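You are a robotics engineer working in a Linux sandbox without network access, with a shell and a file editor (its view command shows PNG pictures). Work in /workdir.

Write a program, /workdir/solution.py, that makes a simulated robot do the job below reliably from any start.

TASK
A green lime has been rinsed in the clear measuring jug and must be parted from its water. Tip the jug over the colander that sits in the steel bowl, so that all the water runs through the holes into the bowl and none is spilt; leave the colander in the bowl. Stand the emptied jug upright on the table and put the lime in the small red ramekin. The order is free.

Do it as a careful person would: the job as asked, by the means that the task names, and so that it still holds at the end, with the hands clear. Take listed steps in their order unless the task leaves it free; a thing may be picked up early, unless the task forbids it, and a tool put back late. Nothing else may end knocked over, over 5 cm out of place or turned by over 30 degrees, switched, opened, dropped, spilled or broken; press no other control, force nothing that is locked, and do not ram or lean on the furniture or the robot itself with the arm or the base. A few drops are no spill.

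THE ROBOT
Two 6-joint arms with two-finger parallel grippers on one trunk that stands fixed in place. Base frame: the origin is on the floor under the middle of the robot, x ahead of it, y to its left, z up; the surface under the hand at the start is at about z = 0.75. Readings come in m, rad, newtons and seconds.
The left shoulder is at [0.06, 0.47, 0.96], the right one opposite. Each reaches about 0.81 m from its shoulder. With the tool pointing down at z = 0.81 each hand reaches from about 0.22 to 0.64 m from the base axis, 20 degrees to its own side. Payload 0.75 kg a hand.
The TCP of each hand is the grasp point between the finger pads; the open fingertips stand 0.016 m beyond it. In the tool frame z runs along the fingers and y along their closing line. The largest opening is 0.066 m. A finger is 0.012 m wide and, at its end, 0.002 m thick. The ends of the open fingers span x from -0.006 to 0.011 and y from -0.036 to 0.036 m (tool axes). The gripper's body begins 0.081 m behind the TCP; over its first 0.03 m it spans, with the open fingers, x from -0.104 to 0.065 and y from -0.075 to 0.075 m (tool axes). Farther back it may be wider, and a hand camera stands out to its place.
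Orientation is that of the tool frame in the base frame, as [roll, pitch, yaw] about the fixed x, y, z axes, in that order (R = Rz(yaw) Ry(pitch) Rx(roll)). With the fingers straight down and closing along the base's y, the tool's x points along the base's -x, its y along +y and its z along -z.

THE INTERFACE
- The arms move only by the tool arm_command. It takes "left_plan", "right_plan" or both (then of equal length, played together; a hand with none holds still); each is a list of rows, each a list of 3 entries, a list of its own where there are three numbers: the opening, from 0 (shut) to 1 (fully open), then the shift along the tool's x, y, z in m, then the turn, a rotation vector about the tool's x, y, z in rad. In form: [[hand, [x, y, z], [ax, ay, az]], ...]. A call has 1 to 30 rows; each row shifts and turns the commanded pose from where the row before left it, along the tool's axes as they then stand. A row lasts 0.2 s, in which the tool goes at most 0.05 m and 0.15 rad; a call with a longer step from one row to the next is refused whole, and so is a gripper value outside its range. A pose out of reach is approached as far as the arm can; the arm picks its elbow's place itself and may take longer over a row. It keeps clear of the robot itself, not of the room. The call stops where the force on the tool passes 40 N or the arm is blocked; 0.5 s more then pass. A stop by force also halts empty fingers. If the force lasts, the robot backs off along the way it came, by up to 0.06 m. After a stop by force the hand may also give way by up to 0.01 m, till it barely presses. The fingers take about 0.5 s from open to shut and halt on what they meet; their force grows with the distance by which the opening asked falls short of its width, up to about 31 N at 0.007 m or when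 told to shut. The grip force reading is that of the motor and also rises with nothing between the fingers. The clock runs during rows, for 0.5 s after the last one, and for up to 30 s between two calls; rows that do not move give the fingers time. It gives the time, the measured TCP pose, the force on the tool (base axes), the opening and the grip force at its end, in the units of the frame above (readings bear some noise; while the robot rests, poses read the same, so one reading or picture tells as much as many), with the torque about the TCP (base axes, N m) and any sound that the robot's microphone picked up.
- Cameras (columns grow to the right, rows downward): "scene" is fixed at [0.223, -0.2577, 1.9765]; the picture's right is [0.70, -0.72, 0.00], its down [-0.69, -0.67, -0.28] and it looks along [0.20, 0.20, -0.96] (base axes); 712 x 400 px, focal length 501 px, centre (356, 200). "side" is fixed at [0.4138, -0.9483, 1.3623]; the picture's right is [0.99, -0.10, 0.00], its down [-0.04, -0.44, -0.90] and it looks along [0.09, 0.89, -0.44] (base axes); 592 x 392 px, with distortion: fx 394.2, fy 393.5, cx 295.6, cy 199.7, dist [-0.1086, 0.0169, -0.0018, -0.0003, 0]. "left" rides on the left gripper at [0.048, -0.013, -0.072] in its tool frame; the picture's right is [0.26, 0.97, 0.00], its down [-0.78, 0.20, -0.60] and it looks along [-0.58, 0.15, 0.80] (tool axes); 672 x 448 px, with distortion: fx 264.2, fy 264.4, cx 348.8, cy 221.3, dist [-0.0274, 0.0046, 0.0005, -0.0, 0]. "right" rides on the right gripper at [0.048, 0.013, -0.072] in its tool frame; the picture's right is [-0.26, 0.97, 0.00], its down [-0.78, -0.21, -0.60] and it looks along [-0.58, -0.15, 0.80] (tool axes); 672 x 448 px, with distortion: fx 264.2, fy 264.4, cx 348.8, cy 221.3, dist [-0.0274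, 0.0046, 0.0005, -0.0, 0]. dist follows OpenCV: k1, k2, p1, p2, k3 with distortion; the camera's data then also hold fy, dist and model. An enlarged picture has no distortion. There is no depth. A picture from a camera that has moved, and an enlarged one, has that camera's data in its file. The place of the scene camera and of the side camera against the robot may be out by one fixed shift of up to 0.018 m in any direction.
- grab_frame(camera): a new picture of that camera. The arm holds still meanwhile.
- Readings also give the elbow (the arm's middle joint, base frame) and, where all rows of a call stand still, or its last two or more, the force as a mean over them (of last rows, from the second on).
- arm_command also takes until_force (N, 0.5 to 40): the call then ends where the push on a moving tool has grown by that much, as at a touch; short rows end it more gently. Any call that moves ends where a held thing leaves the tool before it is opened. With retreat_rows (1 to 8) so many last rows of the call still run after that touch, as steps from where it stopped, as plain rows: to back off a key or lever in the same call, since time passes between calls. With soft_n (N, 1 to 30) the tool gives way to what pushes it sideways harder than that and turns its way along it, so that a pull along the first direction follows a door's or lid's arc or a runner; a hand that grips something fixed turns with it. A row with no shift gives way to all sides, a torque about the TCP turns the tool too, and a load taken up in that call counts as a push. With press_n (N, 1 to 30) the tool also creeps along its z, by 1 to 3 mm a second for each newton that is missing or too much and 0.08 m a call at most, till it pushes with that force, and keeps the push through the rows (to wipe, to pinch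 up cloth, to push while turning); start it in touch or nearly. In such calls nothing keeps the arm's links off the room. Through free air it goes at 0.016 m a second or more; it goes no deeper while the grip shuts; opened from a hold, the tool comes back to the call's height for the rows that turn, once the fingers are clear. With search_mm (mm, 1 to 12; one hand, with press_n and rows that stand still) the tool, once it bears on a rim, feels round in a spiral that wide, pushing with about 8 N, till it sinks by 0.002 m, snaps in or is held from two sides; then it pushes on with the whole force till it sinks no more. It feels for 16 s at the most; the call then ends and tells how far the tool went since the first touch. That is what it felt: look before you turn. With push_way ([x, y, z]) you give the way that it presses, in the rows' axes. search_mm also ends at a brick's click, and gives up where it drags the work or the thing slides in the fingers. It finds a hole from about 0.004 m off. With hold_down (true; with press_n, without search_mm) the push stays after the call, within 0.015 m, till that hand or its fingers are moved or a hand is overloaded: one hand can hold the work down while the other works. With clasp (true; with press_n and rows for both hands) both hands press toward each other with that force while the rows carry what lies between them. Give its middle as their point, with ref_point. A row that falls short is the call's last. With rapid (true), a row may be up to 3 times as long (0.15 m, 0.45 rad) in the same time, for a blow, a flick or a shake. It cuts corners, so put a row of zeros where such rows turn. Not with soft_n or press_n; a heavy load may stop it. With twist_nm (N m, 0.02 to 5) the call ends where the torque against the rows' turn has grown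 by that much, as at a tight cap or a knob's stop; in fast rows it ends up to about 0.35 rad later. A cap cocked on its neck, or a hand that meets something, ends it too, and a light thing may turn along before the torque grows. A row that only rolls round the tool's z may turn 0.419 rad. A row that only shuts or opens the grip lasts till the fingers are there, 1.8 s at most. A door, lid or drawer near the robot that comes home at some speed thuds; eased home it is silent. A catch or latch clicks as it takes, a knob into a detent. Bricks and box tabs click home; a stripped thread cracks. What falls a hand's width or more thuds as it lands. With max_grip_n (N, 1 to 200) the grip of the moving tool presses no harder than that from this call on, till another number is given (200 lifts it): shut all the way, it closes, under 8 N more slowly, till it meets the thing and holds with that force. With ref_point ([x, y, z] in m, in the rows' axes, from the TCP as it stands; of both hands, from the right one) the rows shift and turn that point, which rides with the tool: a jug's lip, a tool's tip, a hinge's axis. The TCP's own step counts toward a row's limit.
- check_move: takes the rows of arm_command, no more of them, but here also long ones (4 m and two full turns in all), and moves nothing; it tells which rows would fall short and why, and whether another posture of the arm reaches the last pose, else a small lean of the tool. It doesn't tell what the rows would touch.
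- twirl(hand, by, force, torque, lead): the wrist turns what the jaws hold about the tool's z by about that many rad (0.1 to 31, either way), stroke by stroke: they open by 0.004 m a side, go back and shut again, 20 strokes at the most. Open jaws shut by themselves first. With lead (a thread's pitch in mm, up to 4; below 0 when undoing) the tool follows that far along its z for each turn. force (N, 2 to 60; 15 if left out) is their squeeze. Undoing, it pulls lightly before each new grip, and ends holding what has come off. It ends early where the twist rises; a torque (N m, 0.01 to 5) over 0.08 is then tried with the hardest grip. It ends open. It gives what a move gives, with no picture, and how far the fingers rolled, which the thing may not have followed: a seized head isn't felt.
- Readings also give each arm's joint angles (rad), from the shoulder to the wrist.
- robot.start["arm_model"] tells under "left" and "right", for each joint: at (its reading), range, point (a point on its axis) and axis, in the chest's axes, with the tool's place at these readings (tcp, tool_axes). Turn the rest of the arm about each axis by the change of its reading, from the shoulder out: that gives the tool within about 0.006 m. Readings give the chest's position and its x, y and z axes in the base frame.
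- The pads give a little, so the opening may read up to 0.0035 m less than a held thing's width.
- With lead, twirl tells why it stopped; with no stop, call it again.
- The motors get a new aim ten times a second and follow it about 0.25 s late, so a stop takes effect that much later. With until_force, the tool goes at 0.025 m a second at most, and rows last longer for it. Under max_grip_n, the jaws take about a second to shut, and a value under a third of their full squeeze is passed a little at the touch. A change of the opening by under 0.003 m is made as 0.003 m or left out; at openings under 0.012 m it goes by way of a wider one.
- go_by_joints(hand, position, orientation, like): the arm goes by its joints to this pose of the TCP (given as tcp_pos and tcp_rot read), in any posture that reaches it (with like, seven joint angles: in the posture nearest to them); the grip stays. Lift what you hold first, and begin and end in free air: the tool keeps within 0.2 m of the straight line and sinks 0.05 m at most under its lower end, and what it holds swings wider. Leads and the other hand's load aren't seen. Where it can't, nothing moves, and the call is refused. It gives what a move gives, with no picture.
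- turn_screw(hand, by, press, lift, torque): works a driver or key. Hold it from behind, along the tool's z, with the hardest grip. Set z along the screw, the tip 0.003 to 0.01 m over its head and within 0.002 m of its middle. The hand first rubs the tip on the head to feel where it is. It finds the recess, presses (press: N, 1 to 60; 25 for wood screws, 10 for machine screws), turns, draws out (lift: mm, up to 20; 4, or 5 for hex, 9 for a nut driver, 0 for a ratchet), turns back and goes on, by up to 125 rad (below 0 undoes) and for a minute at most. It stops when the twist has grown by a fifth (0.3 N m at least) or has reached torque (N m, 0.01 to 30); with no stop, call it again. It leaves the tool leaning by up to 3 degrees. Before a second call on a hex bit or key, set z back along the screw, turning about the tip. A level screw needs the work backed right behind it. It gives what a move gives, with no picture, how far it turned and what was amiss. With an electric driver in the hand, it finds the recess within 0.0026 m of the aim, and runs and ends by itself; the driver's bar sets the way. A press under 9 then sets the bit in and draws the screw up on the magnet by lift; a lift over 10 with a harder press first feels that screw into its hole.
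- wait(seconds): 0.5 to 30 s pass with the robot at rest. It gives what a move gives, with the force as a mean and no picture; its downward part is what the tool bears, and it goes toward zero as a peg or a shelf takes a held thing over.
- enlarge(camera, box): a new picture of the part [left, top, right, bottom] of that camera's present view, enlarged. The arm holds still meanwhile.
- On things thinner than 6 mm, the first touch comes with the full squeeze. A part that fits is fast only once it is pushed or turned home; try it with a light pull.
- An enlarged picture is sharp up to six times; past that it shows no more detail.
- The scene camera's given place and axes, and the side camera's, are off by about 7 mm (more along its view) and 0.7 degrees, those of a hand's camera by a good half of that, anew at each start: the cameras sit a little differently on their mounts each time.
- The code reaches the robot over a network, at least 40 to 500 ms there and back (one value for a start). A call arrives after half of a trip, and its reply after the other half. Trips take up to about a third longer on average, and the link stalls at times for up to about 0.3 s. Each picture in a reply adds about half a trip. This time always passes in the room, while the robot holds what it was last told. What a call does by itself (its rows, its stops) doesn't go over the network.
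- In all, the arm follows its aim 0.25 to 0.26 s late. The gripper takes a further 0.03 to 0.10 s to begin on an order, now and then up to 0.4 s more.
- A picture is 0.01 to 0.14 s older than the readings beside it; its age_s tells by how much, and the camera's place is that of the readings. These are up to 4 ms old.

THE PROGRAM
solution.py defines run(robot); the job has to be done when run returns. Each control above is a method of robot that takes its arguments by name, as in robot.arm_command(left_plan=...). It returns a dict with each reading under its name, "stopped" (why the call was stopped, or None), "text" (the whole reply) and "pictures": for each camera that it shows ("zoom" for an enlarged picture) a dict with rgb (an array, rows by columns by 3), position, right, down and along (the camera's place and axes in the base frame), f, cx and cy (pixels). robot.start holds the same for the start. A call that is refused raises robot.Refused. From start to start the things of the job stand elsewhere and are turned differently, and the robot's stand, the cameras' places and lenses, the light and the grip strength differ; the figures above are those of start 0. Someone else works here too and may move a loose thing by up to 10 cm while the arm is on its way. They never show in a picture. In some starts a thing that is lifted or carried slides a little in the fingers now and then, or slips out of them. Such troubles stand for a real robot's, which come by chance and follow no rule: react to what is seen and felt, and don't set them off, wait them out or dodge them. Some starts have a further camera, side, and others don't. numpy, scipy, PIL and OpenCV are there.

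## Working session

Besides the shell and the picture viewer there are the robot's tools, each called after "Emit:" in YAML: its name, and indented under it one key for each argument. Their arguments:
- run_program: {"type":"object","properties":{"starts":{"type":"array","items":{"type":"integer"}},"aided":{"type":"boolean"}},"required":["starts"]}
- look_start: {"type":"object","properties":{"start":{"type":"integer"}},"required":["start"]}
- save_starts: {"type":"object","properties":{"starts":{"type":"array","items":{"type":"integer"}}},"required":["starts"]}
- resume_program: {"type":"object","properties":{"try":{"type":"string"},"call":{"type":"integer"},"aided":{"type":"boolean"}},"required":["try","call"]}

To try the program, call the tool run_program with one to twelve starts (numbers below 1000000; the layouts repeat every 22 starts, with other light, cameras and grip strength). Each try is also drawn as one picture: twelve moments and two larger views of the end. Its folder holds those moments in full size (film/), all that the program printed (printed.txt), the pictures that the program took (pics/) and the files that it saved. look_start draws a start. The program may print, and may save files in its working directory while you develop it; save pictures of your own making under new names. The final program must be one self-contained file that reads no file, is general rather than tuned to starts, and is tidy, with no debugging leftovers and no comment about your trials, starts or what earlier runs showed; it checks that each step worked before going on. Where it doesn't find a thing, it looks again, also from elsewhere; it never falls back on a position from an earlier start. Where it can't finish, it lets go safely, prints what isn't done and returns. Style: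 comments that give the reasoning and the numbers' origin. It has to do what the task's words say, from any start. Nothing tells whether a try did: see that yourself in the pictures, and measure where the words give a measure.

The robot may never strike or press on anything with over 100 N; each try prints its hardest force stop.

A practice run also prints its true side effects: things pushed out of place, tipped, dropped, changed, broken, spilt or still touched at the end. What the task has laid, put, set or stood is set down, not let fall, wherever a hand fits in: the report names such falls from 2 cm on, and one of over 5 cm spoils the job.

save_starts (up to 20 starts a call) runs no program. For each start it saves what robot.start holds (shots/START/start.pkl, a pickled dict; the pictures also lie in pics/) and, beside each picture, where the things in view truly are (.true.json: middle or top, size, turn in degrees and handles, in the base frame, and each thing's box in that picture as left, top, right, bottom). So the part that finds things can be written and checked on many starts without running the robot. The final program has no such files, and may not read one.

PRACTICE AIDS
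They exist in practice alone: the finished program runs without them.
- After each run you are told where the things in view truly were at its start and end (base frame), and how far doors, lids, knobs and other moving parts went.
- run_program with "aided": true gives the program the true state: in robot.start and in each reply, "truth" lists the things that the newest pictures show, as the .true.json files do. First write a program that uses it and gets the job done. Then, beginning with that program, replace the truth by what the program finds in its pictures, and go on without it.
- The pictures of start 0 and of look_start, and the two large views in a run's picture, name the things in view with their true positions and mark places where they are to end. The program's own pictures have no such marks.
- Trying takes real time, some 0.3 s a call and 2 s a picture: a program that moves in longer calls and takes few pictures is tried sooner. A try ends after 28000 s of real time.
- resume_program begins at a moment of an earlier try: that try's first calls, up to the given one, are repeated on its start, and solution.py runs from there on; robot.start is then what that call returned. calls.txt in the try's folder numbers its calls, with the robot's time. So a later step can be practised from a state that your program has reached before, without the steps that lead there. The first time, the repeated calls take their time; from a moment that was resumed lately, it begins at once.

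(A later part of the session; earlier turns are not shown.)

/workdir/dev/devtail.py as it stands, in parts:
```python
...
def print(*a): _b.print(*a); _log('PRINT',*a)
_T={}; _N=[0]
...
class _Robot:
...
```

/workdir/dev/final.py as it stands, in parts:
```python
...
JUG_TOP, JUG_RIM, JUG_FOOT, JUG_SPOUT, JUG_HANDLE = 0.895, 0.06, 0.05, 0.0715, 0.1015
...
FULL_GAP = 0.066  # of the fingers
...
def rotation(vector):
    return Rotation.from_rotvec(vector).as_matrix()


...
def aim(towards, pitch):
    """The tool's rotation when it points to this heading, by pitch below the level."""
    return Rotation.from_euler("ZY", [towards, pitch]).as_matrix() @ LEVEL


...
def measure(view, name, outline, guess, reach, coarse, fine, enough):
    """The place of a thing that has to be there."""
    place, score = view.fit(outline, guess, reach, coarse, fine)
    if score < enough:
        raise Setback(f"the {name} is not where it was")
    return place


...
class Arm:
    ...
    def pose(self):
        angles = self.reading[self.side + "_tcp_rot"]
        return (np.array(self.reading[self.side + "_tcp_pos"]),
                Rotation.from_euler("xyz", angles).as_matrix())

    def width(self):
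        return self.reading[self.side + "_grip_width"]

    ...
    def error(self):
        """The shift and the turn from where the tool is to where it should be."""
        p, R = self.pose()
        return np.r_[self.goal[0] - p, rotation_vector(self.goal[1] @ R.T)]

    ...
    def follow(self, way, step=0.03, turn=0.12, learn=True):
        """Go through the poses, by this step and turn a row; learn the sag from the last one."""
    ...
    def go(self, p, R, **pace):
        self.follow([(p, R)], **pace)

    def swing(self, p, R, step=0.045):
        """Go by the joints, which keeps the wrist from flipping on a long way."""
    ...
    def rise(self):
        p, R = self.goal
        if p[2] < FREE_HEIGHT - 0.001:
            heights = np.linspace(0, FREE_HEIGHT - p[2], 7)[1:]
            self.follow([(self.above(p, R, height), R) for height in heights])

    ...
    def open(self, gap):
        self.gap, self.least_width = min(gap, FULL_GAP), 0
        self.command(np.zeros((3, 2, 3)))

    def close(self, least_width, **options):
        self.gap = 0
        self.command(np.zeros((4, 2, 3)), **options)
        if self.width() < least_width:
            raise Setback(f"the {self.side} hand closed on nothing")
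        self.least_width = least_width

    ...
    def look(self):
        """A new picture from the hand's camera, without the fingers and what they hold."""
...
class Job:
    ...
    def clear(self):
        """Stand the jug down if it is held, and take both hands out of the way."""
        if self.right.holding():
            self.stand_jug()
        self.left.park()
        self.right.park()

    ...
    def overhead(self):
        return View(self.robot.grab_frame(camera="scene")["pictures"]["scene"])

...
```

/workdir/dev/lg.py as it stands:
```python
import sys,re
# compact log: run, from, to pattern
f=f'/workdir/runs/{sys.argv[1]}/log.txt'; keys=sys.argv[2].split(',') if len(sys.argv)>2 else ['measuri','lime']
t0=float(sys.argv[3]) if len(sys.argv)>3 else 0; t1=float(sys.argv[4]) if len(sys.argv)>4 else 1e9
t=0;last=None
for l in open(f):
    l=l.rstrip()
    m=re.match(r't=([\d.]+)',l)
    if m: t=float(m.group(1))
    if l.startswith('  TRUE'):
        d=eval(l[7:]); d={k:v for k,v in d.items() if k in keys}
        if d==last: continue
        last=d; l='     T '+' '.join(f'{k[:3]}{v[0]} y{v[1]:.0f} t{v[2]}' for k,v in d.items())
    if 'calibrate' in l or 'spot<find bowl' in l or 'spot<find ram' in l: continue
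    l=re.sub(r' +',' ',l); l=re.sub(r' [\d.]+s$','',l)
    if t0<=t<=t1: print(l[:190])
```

View /tmp/m.png

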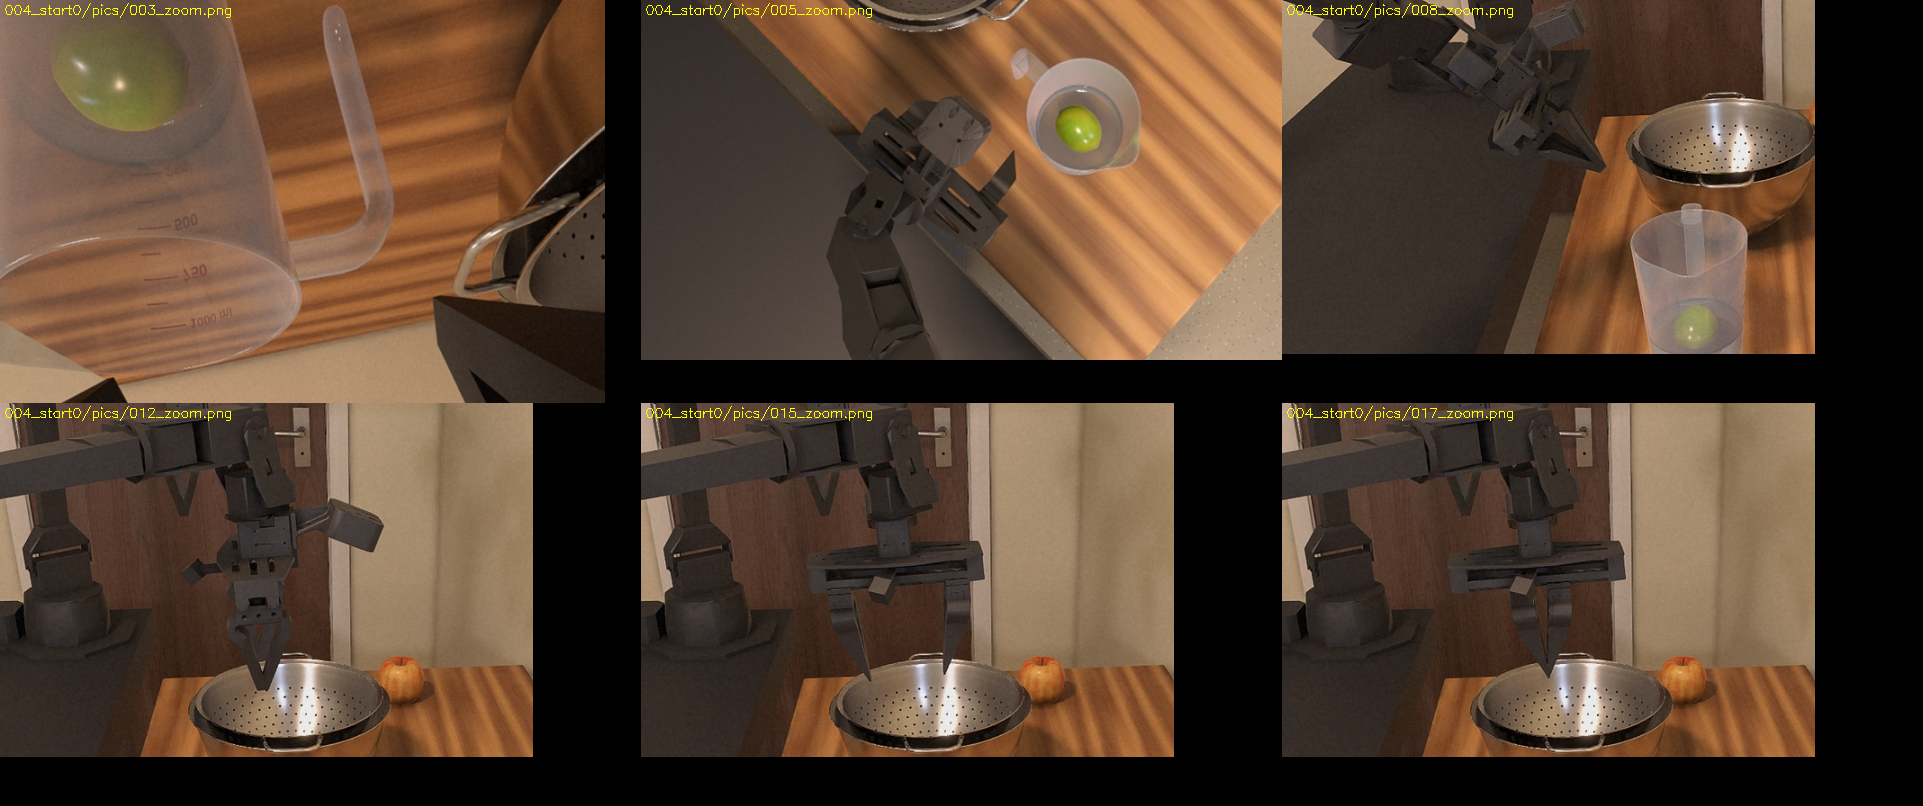

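```bash
cd /workdir; for s in 13 14 17 0; do echo "== $s"; python dev/lg.py 013_start$s measuri,jug | grep -B4 -A2 'left the tool' | cut -c1-150; done
```

```text
== 13
 GRIP right 0.0 0.0033 33.2
 T mea[0.409, -0.204, 0.843] y101 t2
t=66.7 r _exp<run p=[ 0.366 -0.1937 0.8957] e=[ 0.9 -1.1 4.8] [ 0.1 -0.5 -0.2] sag=[2. 0. 6.] D=0.357 F=15 w=0.0033
 T mea[0.307, -0.176, 0.822] y142 t0
 STOPPED stopped in row 6 (right hand): the held thing left the tool; the commanded pose is now the measured one
PRINT 2 200 [48. 65.] 23.4 t0 w66.0 | 23.3 t0 w3.3 F33 | 20.3 t2 w3.3 | the right hand lost what it held
 GRIP right 0.025 0.0251 0.0
--
 GRIP right 0.0 0.0036 16.4
 T mea[0.301, -0.179, 0.847] y143 t5
t=81.2 r _exp<run p=[ 0.2651 -0.2 0.8991] e=[-2.4 -0.7 1.4] [ 0.3 -0.1 -0.1] sag=[-0. 1. 4.] D=0.321 F=16 w=0.0033
 T mea[0.266, -0.199, 0.822] y136 t0
 STOPPED stopped in row 4 (right hand): the held thing left the tool; the commanded pose is now the measured one
PRINT 3 18 [48. 65.] 23.5 t0 w66.0 | 24.7 t0 w3.6 F16 | 20.9 t5 w3.3 | the right hand lost what it held
 GRIP right 0.025 0.0251 0.0
--
 GRIP right 0.0 0.0036 33.0
 T mea[0.261, -0.199, 0.847] y138 t3
t=92.9 r _exp<run p=[ 0.2211 -0.2172 0.8982] e=[-2. -1.9 2.3] [-0.1 -0.2 0.1] sag=[1. 1. 3.] D=0.273 F=15 w=0.0026
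 T mea[0.235, -0.208, 0.841] y146 t24
 STOPPED stopped in row 5 (right hand): the held thing left the tool; the commanded pose is now the measured one
PRINT 4 200 [48. 65.] 24.6 t0 w66.0 | 26.1 t2 w3.6 F33 | 21.8 t3 w2.6 | the right hand lost what it held
 GRIP right 0.025 0.0251 0.2
== 14
 GRIP right 0.0 0.005 32.1
 T mea[0.37, -0.204, 0.828] y124 t2
t=122.6 r _exp<run p=[ 0.3278 -0.1981 0.8923] e=[2. 0.9 5.2] [ 0.2 -0.5 -0.1] sag=[2. 1. 4.] D=0.329 F=15 w=0.0029
 T mea[0.25, -0.16, 0.822] y134 t0
 STOPPED stopped in row 6 (right hand): the held thing left the tool; the commanded pose is now the measured one
PRINT 4 200 [40. 65.] 28.8 t0 w65.9 | 28.8 t1 w5.0 F32 | 8.7 t2 w2.9 | the right hand lost what it held
 GRIP right 0.025 0.025 0.0
== 17
 GRIP right 0.0 0.0051 32.0
 T mea[0.406, -0.138, 0.838] y129 t9
t=105.8 r _exp<run p=[ 0.3632 -0.1428 0.8943] e=[2.5 2. 7.7] [ 0.3 -0.6 0. ] sag=[3. 1. 8.] D=0.410 F=14 w=0.0045
 T mea[0.336, -0.114, 0.822] y118 t0
 STOPPED stopped in row 4 (right hand): the held thing left the tool; the commanded pose is now the measured one
PRINT 4 200 [48. 65.] 23.1 t0 w65.4 | 22.9 t0 w5.1 F32 | 16.7 t9 w4.5 | the right hand lost what it held
 GRIP right 0.025 0.0249 0.0
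--
 GRIP right 0.0 0.0051 19.5
 T mea[0.343, -0.098, 0.834] y126 t12
t=160.7 r _exp<run p=[ 0.3019 -0.1077 0.8966] e=[3. 1.8 5.4] [ 0.4 -0.4 0.2] sag=[-1. 2. 7.] D=0.395 F=14 w=0.0033
 T mea[0.276, -0.096, 0.822] y151 t0
 STOPPED stopped in row 4 (right hand): the held thing left the tool; the commanded pose is now the measured one
PRINT 7 18 [48. 65.] 21.6 t0 w66.0 | 22.4 t0 w5.1 F20 | 10.4 t12 w3.3 | the right hand lost what it held
 GRIP right 0.025 0.0249 0.1
== 0
 GRIP right 0.0 0.0046 20.0
 T mea[0.413, -0.155, 0.84] y92 t4
t=139.7 r _exp<run p=[ 0.3854 -0.1329 0.8845] e=[ 0.9 1.6 10. ] [ 0.1 -1. 0.8] sag=[ 3. 1. 10.] D=0.404 F=16 w=0.0037
 T mea[0.363, -0.124, 0.822] y94 t0
 STOPPED stopped in row 4 (right hand): the held thing left the tool; the commanded pose is now the measured one
PRINT 5 18 [40. 65.] 31.1 t0 w66.0 | 32.5 t2 w4.6 F20 | 28.5 t4 w3.7 | the right hand lost what it held
 GRIP right 0.025 0.0251 0.0
--
 GRIP right 0.0 0.0046 31.3
 T mea[0.362, -0.127, 0.842] y92 t2
t=152.4 r _exp<run p=[ 0.3398 -0.1038 0.8872] e=[-1.8 0.1 7.3] [ 0.2 -0.4 0.3] sag=[1. 2. 9.] D=0.399 F=15 w=0.0044
 T mea[0.292, -0.069, 0.822] y124 t0
 STOPPED stopped in row 6 (right hand): the held thing left the tool; the commanded pose is now the measured one
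PRINT 6 200 [40. 65.] 29.6 t0 w66.0 | 29.9 t0 w4.6 F31 | 27.8 t2 w4.4 | the right hand lost what it held
 GRIP right 0.025 0.0251 0.1
```

```bash
cd /workdir; cat > dev/exp_grip.py <<'EOF'

# ======== experiment: how firm is the pinch? ========
def _true_jug():
    T=_T['measuring jug']; c=np.array(T['centre'],float); yaw=np.radians(T['yaw'])
    return c-0.015*rotation(yaw*Z)@X+0.073*Z, yaw+np.pi, T['tilt']
def _pinch(kind):
    if kind[0]=='handle':
        R=aim(np.pi,np.radians(kind[1])); R=R@rotation(np.pi*Z) if kind[3] else R
        return np.array([-0.093,0,-kind[2]]),R
    R=aim(np.pi/2+np.radians(kind[0]),np.radians(kind[1]))
    return (JUG_RIM-0.003)*R[:,1]-kind[2]*Z,R
KINDS=[(48,65,0.026),(48,90,0.04),('handle',90,0.045,0),(48,78,0.04)]
def _exp(robot):
    job=Job(robot); arm=job.right; job.clear()
    job.overhead(); home,yaw0,_=_true_jug(); offs={}
    for k in range(CYCLES):
        kind=KINDS[k%len(KINDS)]; pp,RR=_pinch(kind)
        def grasp(c,yaw): S=rotation(yaw*Z); return c+S@pp,S@RR
        c,yaw,_=_true_jug(); out=[]
        try:
            p,R=grasp(c,yaw); arm.swing(p-0.13*R[:,2],R)
            if kind not in offs:
                arm.go(p-0.12*R[:,2],R)
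                seen=measure(arm.look(),"jug",rim_outline,c,[0.021,0.021,0.009],0.003,0.0015,0.1)
                seen[2]=(seen[2]+JUG_TOP)/2; offs[kind]=seen-c; out.append(str(np.round(1000*offs[kind])))
            p,R=grasp(c+offs[kind],yaw); arm.go(p-0.06*R[:,2],R); arm.go(p,R,step=0.02,learn=False)
            rel=lambda:'%5.1f t%d w%.1f'%(1000*(_true_jug()[0][2]-arm.pose()[0][2]),_true_jug()[2],1000*arm.width())
            arm.close(0.001); out.append(rel())
            arm.go(p+0.03*Z,R,step=0.015); out.append(rel())
            arm.go(p+0.16*Z,R); out.append(rel())
            p,R=grasp(home+offs[kind],yaw0)
            arm.follow([(p+0.045*Z,R),(p+0.12*Z,R),(p+0.025*Z,R)]); out.append(rel())
            for height in np.arange(0.01,-0.03,-0.008):
                arm.go(p+height*Z,R,learn=False)
                if arm.error()[2]<-0.005: break
            arm.goal=arm.pose()[0],R
        except Setback as why:
            out.append(str(why))
        print(k,kind,' | '.join(out))
        arm.open(FULL_GAP); arm.rise()
        if _true_jug()[2]>10: break
CYCLES=12
def run(robot): _exp(_Robot(robot))
EOF
cat dev/final.py dev/devtail.py dev/exp_grip.py > solution.py
```

```text
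(no output)
```

Emit:
run_program:
  starts: [13,14,17,8,0,1]
  aided: true

```text
start 13: the program ran to its end; ended at 247 s after 154 calls; force stops 3, the hardest at 44 N; side effects: spilled 8 ml or g; something was spilt; picture: runs/014_start13/film.png
truly, at the start (base frame, m): measuring jug middle [0.43, -0.225, 0.822], turned 90.0 degrees; steel mixing bowl middle [0.47, 0.04, 0.812], turned 90.0 degrees; side table top top [0.57, -0.02, 0.75], turned 90.0 degrees; lime middle [0.43, -0.24, 0.777], turned 90.0 degrees; ramekin middle [0.332, 0.339, 0.773], turned 23.0 degrees; colander middle [0.47, 0.04, 0.824], turned 90.0 degrees
truly, at the end (base frame, m): measuring jug middle [0.428, -0.215, 0.822], turned 93.0 degrees; steel mixing bowl middle [0.494, 0.07, 0.812], turned 87.0 degrees; side table top top [0.57, -0.02, 0.75], turned 90.0 degrees; lime middle [0.431, -0.222, 0.777], turned 13.0 degrees; ramekin middle [0.332, 0.339, 0.773], turned 23.0 degrees; colander middle [0.494, 0.07, 0.824], turned 89.0 degrees
0 (48, 65, 0.026) [-3.  6.  2.] |  26.6 t5 w3.6 |  24.6 t3 w3.3 |  25.8 t4 w3.3 |  21.9 t5 w3.0
1 (48, 90, 0.04) [-11.   9.   0.] |  42.4 t3 w4.0 |  21.1 t5 w11.2 |  20.8 t0 w3.6 |  16.7 t1 w3.0
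2 ('handle', 90, 0.045, 0) [-6. 11. -6.] |  52.6 t0 w21.8 |  39.4 t9 w21.5 |  -8.7 t51 w21.5 |  31.7 t17 w21.8
3 (48, 78, 0.04) [-3.  9. -1.] |  43.4 t0 w4.3 |  42.8 t1 w4.3 |  42.4 t0 w4.3 |  40.2 t3 w3.3
4 (48, 65, 0.026)  26.0 t2 w5.0 |  24.4 t1 w5.0 |  24.9 t5 w4.0 |  25.2 t7 w3.6
5 (48, 90, 0.04)  42.2 t3 w4.0 |  39.5 t2 w3.6 |  40.1 t2 w3.6 |  41.6 t2 w3.6
6 ('handle', 90, 0.045, 0)  53.1 t0 w21.5 |  39.5 t9 w21.5 |  -7.2 t49 w21.5 |   4.9 t49 w21.5
7 (48, 78, 0.04)  44.8 t2 w4.3 |  42.7 t0 w4.3 |  42.7 t1 w4.3 |  42.1 t0 w4.3
8 (48, 65, 0.026)  24.4 t3 w4.3 |  23.0 t1 w4.6 |  23.1 t2 w4.6 |  22.8 t2 w4.6
9 (48, 90, 0.04)  40.2 t1 w3.3 |  39.9 t1 w3.3 | the right hand lost what it held
10 ('handle', 90, 0.045, 0)  51.8 t0 w21.8 |  39.0 t9 w21.5 | -11.1 t53 w21.5 |   2.6 t53 w20.5 | the right arm is blocked
11 (48, 78, 0.04)  45.6 t5 w5.0 |  41.4 t2 w4.6 |  41.7 t3 w4.6 |  37.6 t1 w4.0

start 14: the program ran to its end; ended at 239 s after 136 calls; force stops 5, the hardest at 44 N; side effects: measuring jug tipped; spilled 153 ml or g; something was spilt; picture: runs/014_start14/film.png
truly, at the start (base frame, m): measuring jug middle [0.366, -0.235, 0.822], turned 90.0 degrees; steel mixing bowl middle [0.406, 0.03, 0.812], turned 90.0 degrees; side table top top [0.57, 0.03, 0.75], turned 90.0 degrees; lime middle [0.366, -0.25, 0.777], turned 90.0 degrees; ramekin middle [0.306, 0.412, 0.773], turned 178.0 degrees; colander middle [0.406, 0.03, 0.824], turned 90.0 degrees
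truly, at the end (base frame, m): measuring jug middle [0.481, -0.221, 0.798], turned 7.0 degrees; steel mixing bowl middle [0.411, 0.029, 0.812], turned 100.0 degrees; side table top top [0.57, 0.03, 0.75], turned 90.0 degrees; lime middle [0.472, -0.279, 0.777], turned 90.0 degrees; ramekin middle [0.306, 0.412, 0.773], turned 178.0 degrees; colander middle [0.411, 0.029, 0.824], turned 101.0 degrees
0 (48, 65, 0.026) [ 2. -2. -1.] |  28.6 t0 w5.4 |   6.0 t3 w4.2 |   6.6 t3 w4.2 |   1.7 t2 w4.0
1 (48, 90, 0.04) [-3. -3.  1.] |  39.7 t0 w2.9 |  37.8 t3 w2.6 |  38.1 t3 w2.6 |  30.4 t4 w2.6
2 ('handle', 90, 0.045, 0) [-2.  2. -1.] |  47.2 t0 w21.6 |  31.8 t11 w21.6 | -34.6 t46 w21.8 |  14.7 t14 w18.6
3 (48, 78, 0.04) [ 3. -2. -1.] |  42.0 t0 w4.5 |  41.1 t3 w4.5 |  41.4 t3 w4.5 |  40.8 t3 w4.5
4 (48, 65, 0.026)  26.6 t0 w5.0 |  24.0 t3 w5.0 | the right hand lost what it held
5 (48, 90, 0.04)  41.1 t0 w2.7 |  19.7 t3 w2.7 |  20.2 t4 w2.6 |  19.3 t4 w2.6
6 ('handle', 90, 0.045, 0)  46.9 t0 w21.6 |  30.7 t11 w21.6 |  -8.4 t47 w21.6 |  29.4 t14 w21.8
7 (48, 78, 0.04)  44.4 t0 w4.0 |  41.7 t3 w3.8 |  42.4 t3 w3.8 |  41.2 t4 w3.8
8 (48, 65, 0.026)  30.3 t0 w5.6 |  28.1 t3 w5.4 |  29.0 t4 w5.3 |  28.6 t4 w5.3
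9 (48, 90, 0.04)  40.3 t0 w2.9 |  37.8 t4 w2.6 |  38.0 t4 w2.6 |  37.9 t4 w2.6
10 ('handle', 90, 0.045, 0)  46.9 t0 w21.3 |  32.1 t11 w21.4 | -12.8 t55 w21.6 |   3.8 t52 w18.2 | the right arm is blocked

start 17: the program ran to its end; ended at 70 s after 42 calls; force stops 3, the hardest at 40 N; side effects: measuring jug tipped; spilled 183 ml or g; something was spilt; picture: runs/014_start17/film.png
truly, at the start (base frame, m): measuring jug middle [0.38, -0.164, 0.822], turned 90.0 degrees; steel mixing bowl middle [0.42, 0.101, 0.812], turned 90.0 degrees; side table top top [0.52, 0.03, 0.75], turned 90.0 degrees; lime middle [0.38, -0.179, 0.777], turned 90.0 degrees; ramekin middle [0.412, 0.393, 0.773], turned -14.0 degrees; colander middle [0.42, 0.101, 0.824], turned 90.0 degrees
truly, at the end (base frame, m): measuring jug middle [0.494, -0.157, 0.798], turned 3.0 degrees; steel mixing bowl middle [0.423, 0.099, 0.812], turned 95.0 degrees; side table top top [0.52, 0.03, 0.75], turned 90.0 degrees; lime middle [0.487, -0.204, 0.778], turned 67.0 degrees; ramekin middle [0.412, 0.393, 0.773], turned -14.0 degrees; colander middle [0.423, 0.099, 0.824], turned 98.0 degrees
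0 (48, 65, 0.026) [5. 8. 5.] |  21.5 t0 w4.5 |  -5.2 t3 w3.0 | -14.1 t9 w2.7 | -10.5 t4 w2.7
1 (48, 90, 0.04) [9. 6. 2.] |  38.5 t0 w4.8 |  33.6 t7 w3.6 |  32.7 t8 w3.6 |  34.0 t7 w3.6
2 ('handle', 90, 0.045, 0) [ 9.  8. -4.] |  49.3 t0 w22.2 |  36.8 t10 w21.9 |  -6.4 t49 w21.6 |   5.6 t54 w18.6

start 8: the program ran to its end; ended at 82 s after 47 calls; force stops 1, the hardest at 40 N; side effects: measuring jug tipped; spilled 150 ml or g; something was spilt; picture: runs/014_start8/film.png
truly, at the start (base frame, m): measuring jug middle [0.43, -0.252, 0.822], turned 90.0 degrees; steel mixing bowl middle [0.47, 0.013, 0.812], turned 90.0 degrees; lime middle [0.43, -0.267, 0.777], turned 90.0 degrees; ramekin middle [0.315, 0.249, 0.773], turned -92.0 degrees; colander middle [0.47, 0.013, 0.824], turned 90.0 degrees
truly, at the end (base frame, m): measuring jug middle [0.338, -0.159, 0.801], turned -10.0 degrees; steel mixing bowl middle [0.474, 0.025, 0.812], turned 95.0 degrees; lime middle [0.325, -0.115, 0.778], turned 14.0 degrees; ramekin middle [0.315, 0.249, 0.773], turned -92.0 degrees; colander middle [0.474, 0.025, 0.824], turned 95.0 degrees
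0 (48, 65, 0.026) [ 8. -2. -3.] |  28.1 t1 w5.0 |  27.4 t1 w4.9 |  26.2 t2 w4.9 |  25.2 t6 w4.7
1 (48, 90, 0.04) [ 8. -8.  0.] |  41.4 t0 w3.2 |  36.8 t6 w2.5 |  36.6 t6 w2.5 |  36.7 t6 w2.5
2 ('handle', 90, 0.045, 0) [ 3. -3. -1.] |  50.1 t0 w21.4 |  35.3 t10 w20.7 | -11.5 t66 w20.3 |   7.0 t58 w17.3

start 0: the program ran to its end; ended at 66 s after 38 calls; force stops 1, the hardest at 40 N; side effects: measuring jug tipped; lime on the floor; spilled 163 ml or g; something was spilt; picture: runs/014_start0/film.png
truly, at the start (base frame, m): measuring jug middle [0.38, -0.178, 0.822], turned 90.0 degrees; steel mixing bowl middle [0.42, 0.087, 0.812], turned 90.0 degrees; side table top top [0.52, 0.03, 0.75], turned 90.0 degrees; lime middle [0.38, -0.193, 0.777], turned 90.0 degrees; ramekin middle [0.467, 0.321, 0.773], turned -117.0 degrees; colander middle [0.42, 0.087, 0.824], turned 90.0 degrees
truly, at the end (base frame, m): measuring jug middle [0.515, -0.227, 0.798], turned 10.0 degrees; steel mixing bowl middle [0.42, 0.087, 0.812], turned 90.0 degrees; side table top top [0.52, 0.03, 0.75], turned 90.0 degrees; lime middle [0.8, -0.765, 0.024], turned -12.0 degrees; ramekin middle [0.467, 0.321, 0.773], turned -117.0 degrees; colander middle [0.42, 0.087, 0.824], turned 90.0 degrees
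0 (48, 65, 0.026) [ 3. -8. -6.] |  33.1 t1 w6.2 |  31.0 t2 w5.3 |  32.1 t3 w5.3 |  30.1 t6 w4.6
1 (48, 90, 0.04) [-6. -9. -1.] |  43.9 t0 w2.8 |  40.8 t3 w2.5 |  -5.1 t4 w2.5 |  -1.4 t0 w2.8
2 ('handle', 90, 0.045, 0) [-5. -5. -4.] |  30.8 t0 w21.9 |  17.2 t9 w21.4 | the right hand lost what it held

start 1: the program ran to its end; ended at 98 s after 46 calls; force stops 4, the hardest at 40 N; side effects: measuring jug tipped; spilled 175 ml or g; something was spilt; picture: runs/014_start1/film.png
truly, at the start (base frame, m): measuring jug middle [0.38, -0.183, 0.822], turned 90.0 degrees; steel mixing bowl middle [0.42, 0.082, 0.812], turned 90.0 degrees; side table top top [0.52, 0.03, 0.75], turned 90.0 degrees; lime middle [0.38, -0.198, 0.777], turned 90.0 degrees; ramekin middle [0.245, 0.368, 0.773], turned 94.0 degrees; colander middle [0.42, 0.082, 0.824], turned 90.0 degrees
truly, at the end (base frame, m): measuring jug middle [0.489, -0.164, 0.798], turned 4.0 degrees; steel mixing bowl middle [0.424, 0.083, 0.812], turned 95.0 degrees; side table top top [0.52, 0.03, 0.75], turned 90.0 degrees; lime middle [0.473, -0.177, 0.776], turned 45.0 degrees; ramekin middle [0.245, 0.368, 0.773], turned 94.0 degrees; colander middle [0.424, 0.082, 0.824], turned 96.0 degrees
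0 (48, 65, 0.026) [6. 3. 1.] |  26.1 t1 w4.6 |  22.8 t6 w4.6 |  22.5 t6 w4.6 |  23.1 t5 w4.6
1 (48, 90, 0.04) [ 9.  2. -1.] |  41.9 t0 w4.5 |  36.4 t6 w3.7 |  36.8 t7 w3.7 |  36.6 t6 w3.7
2 ('handle', 90, 0.045, 0) [6. 0. 1.] |  46.5 t0 w21.7 |  32.6 t10 w21.5 | -12.2 t59 w21.5 |   4.2 t58 w17.5 | the right arm is blocked
```

```bash
cd /workdir; python - <<'EOF'
s=open('dev/exp_grip.py').read()
s=s.replace("KINDS=[(48,65,0.026),(48,90,0.04),('handle',90,0.045,0),(48,78,0.04)]","KINDS=[(48,65,0.026),(48,78,0.04),(48,80,0.058)]")
s=s.replace("""            arm.go(p+0.03*Z,R,step=0.015); out.append(rel())
            arm.go(p+0.16*Z,R); out.append(rel())
""","""            slow=k%2; out.append('slow' if slow else 'fast')
            arm.go(p+0.03*Z,R,step=0.005 if slow else 0.015); out.append(rel())
            arm.go(p+0.16*Z,R,step=0.01 if slow else 0.03); out.append(rel())
""")
open('dev/exp_grip.py','w').write(s)
EOF
cat dev/final.py dev/devtail.py dev/exp_grip.py > solution.py; for r in runs/00[89]_start*; do echo "$r $(grep -i -E 'depth|pitch' $r/printed.txt | tr '\n' ' ' | cut -c1-220)"; done
```

```text
runs/008_start1 
runs/008_start10 
runs/008_start11 
runs/008_start2 
runs/008_start3 
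runs/008_start4 
runs/008_start5 
runs/008_start6 
runs/008_start7 
runs/008_start8 
runs/008_start9 
runs/009_start12 
runs/009_start13 
runs/009_start14 
runs/009_start15 
runs/009_start16 
runs/009_start17 
runs/009_start18 
runs/009_start19 
runs/009_start20 
runs/009_start21 
runs/009_start26 
runs/009_start33 
```

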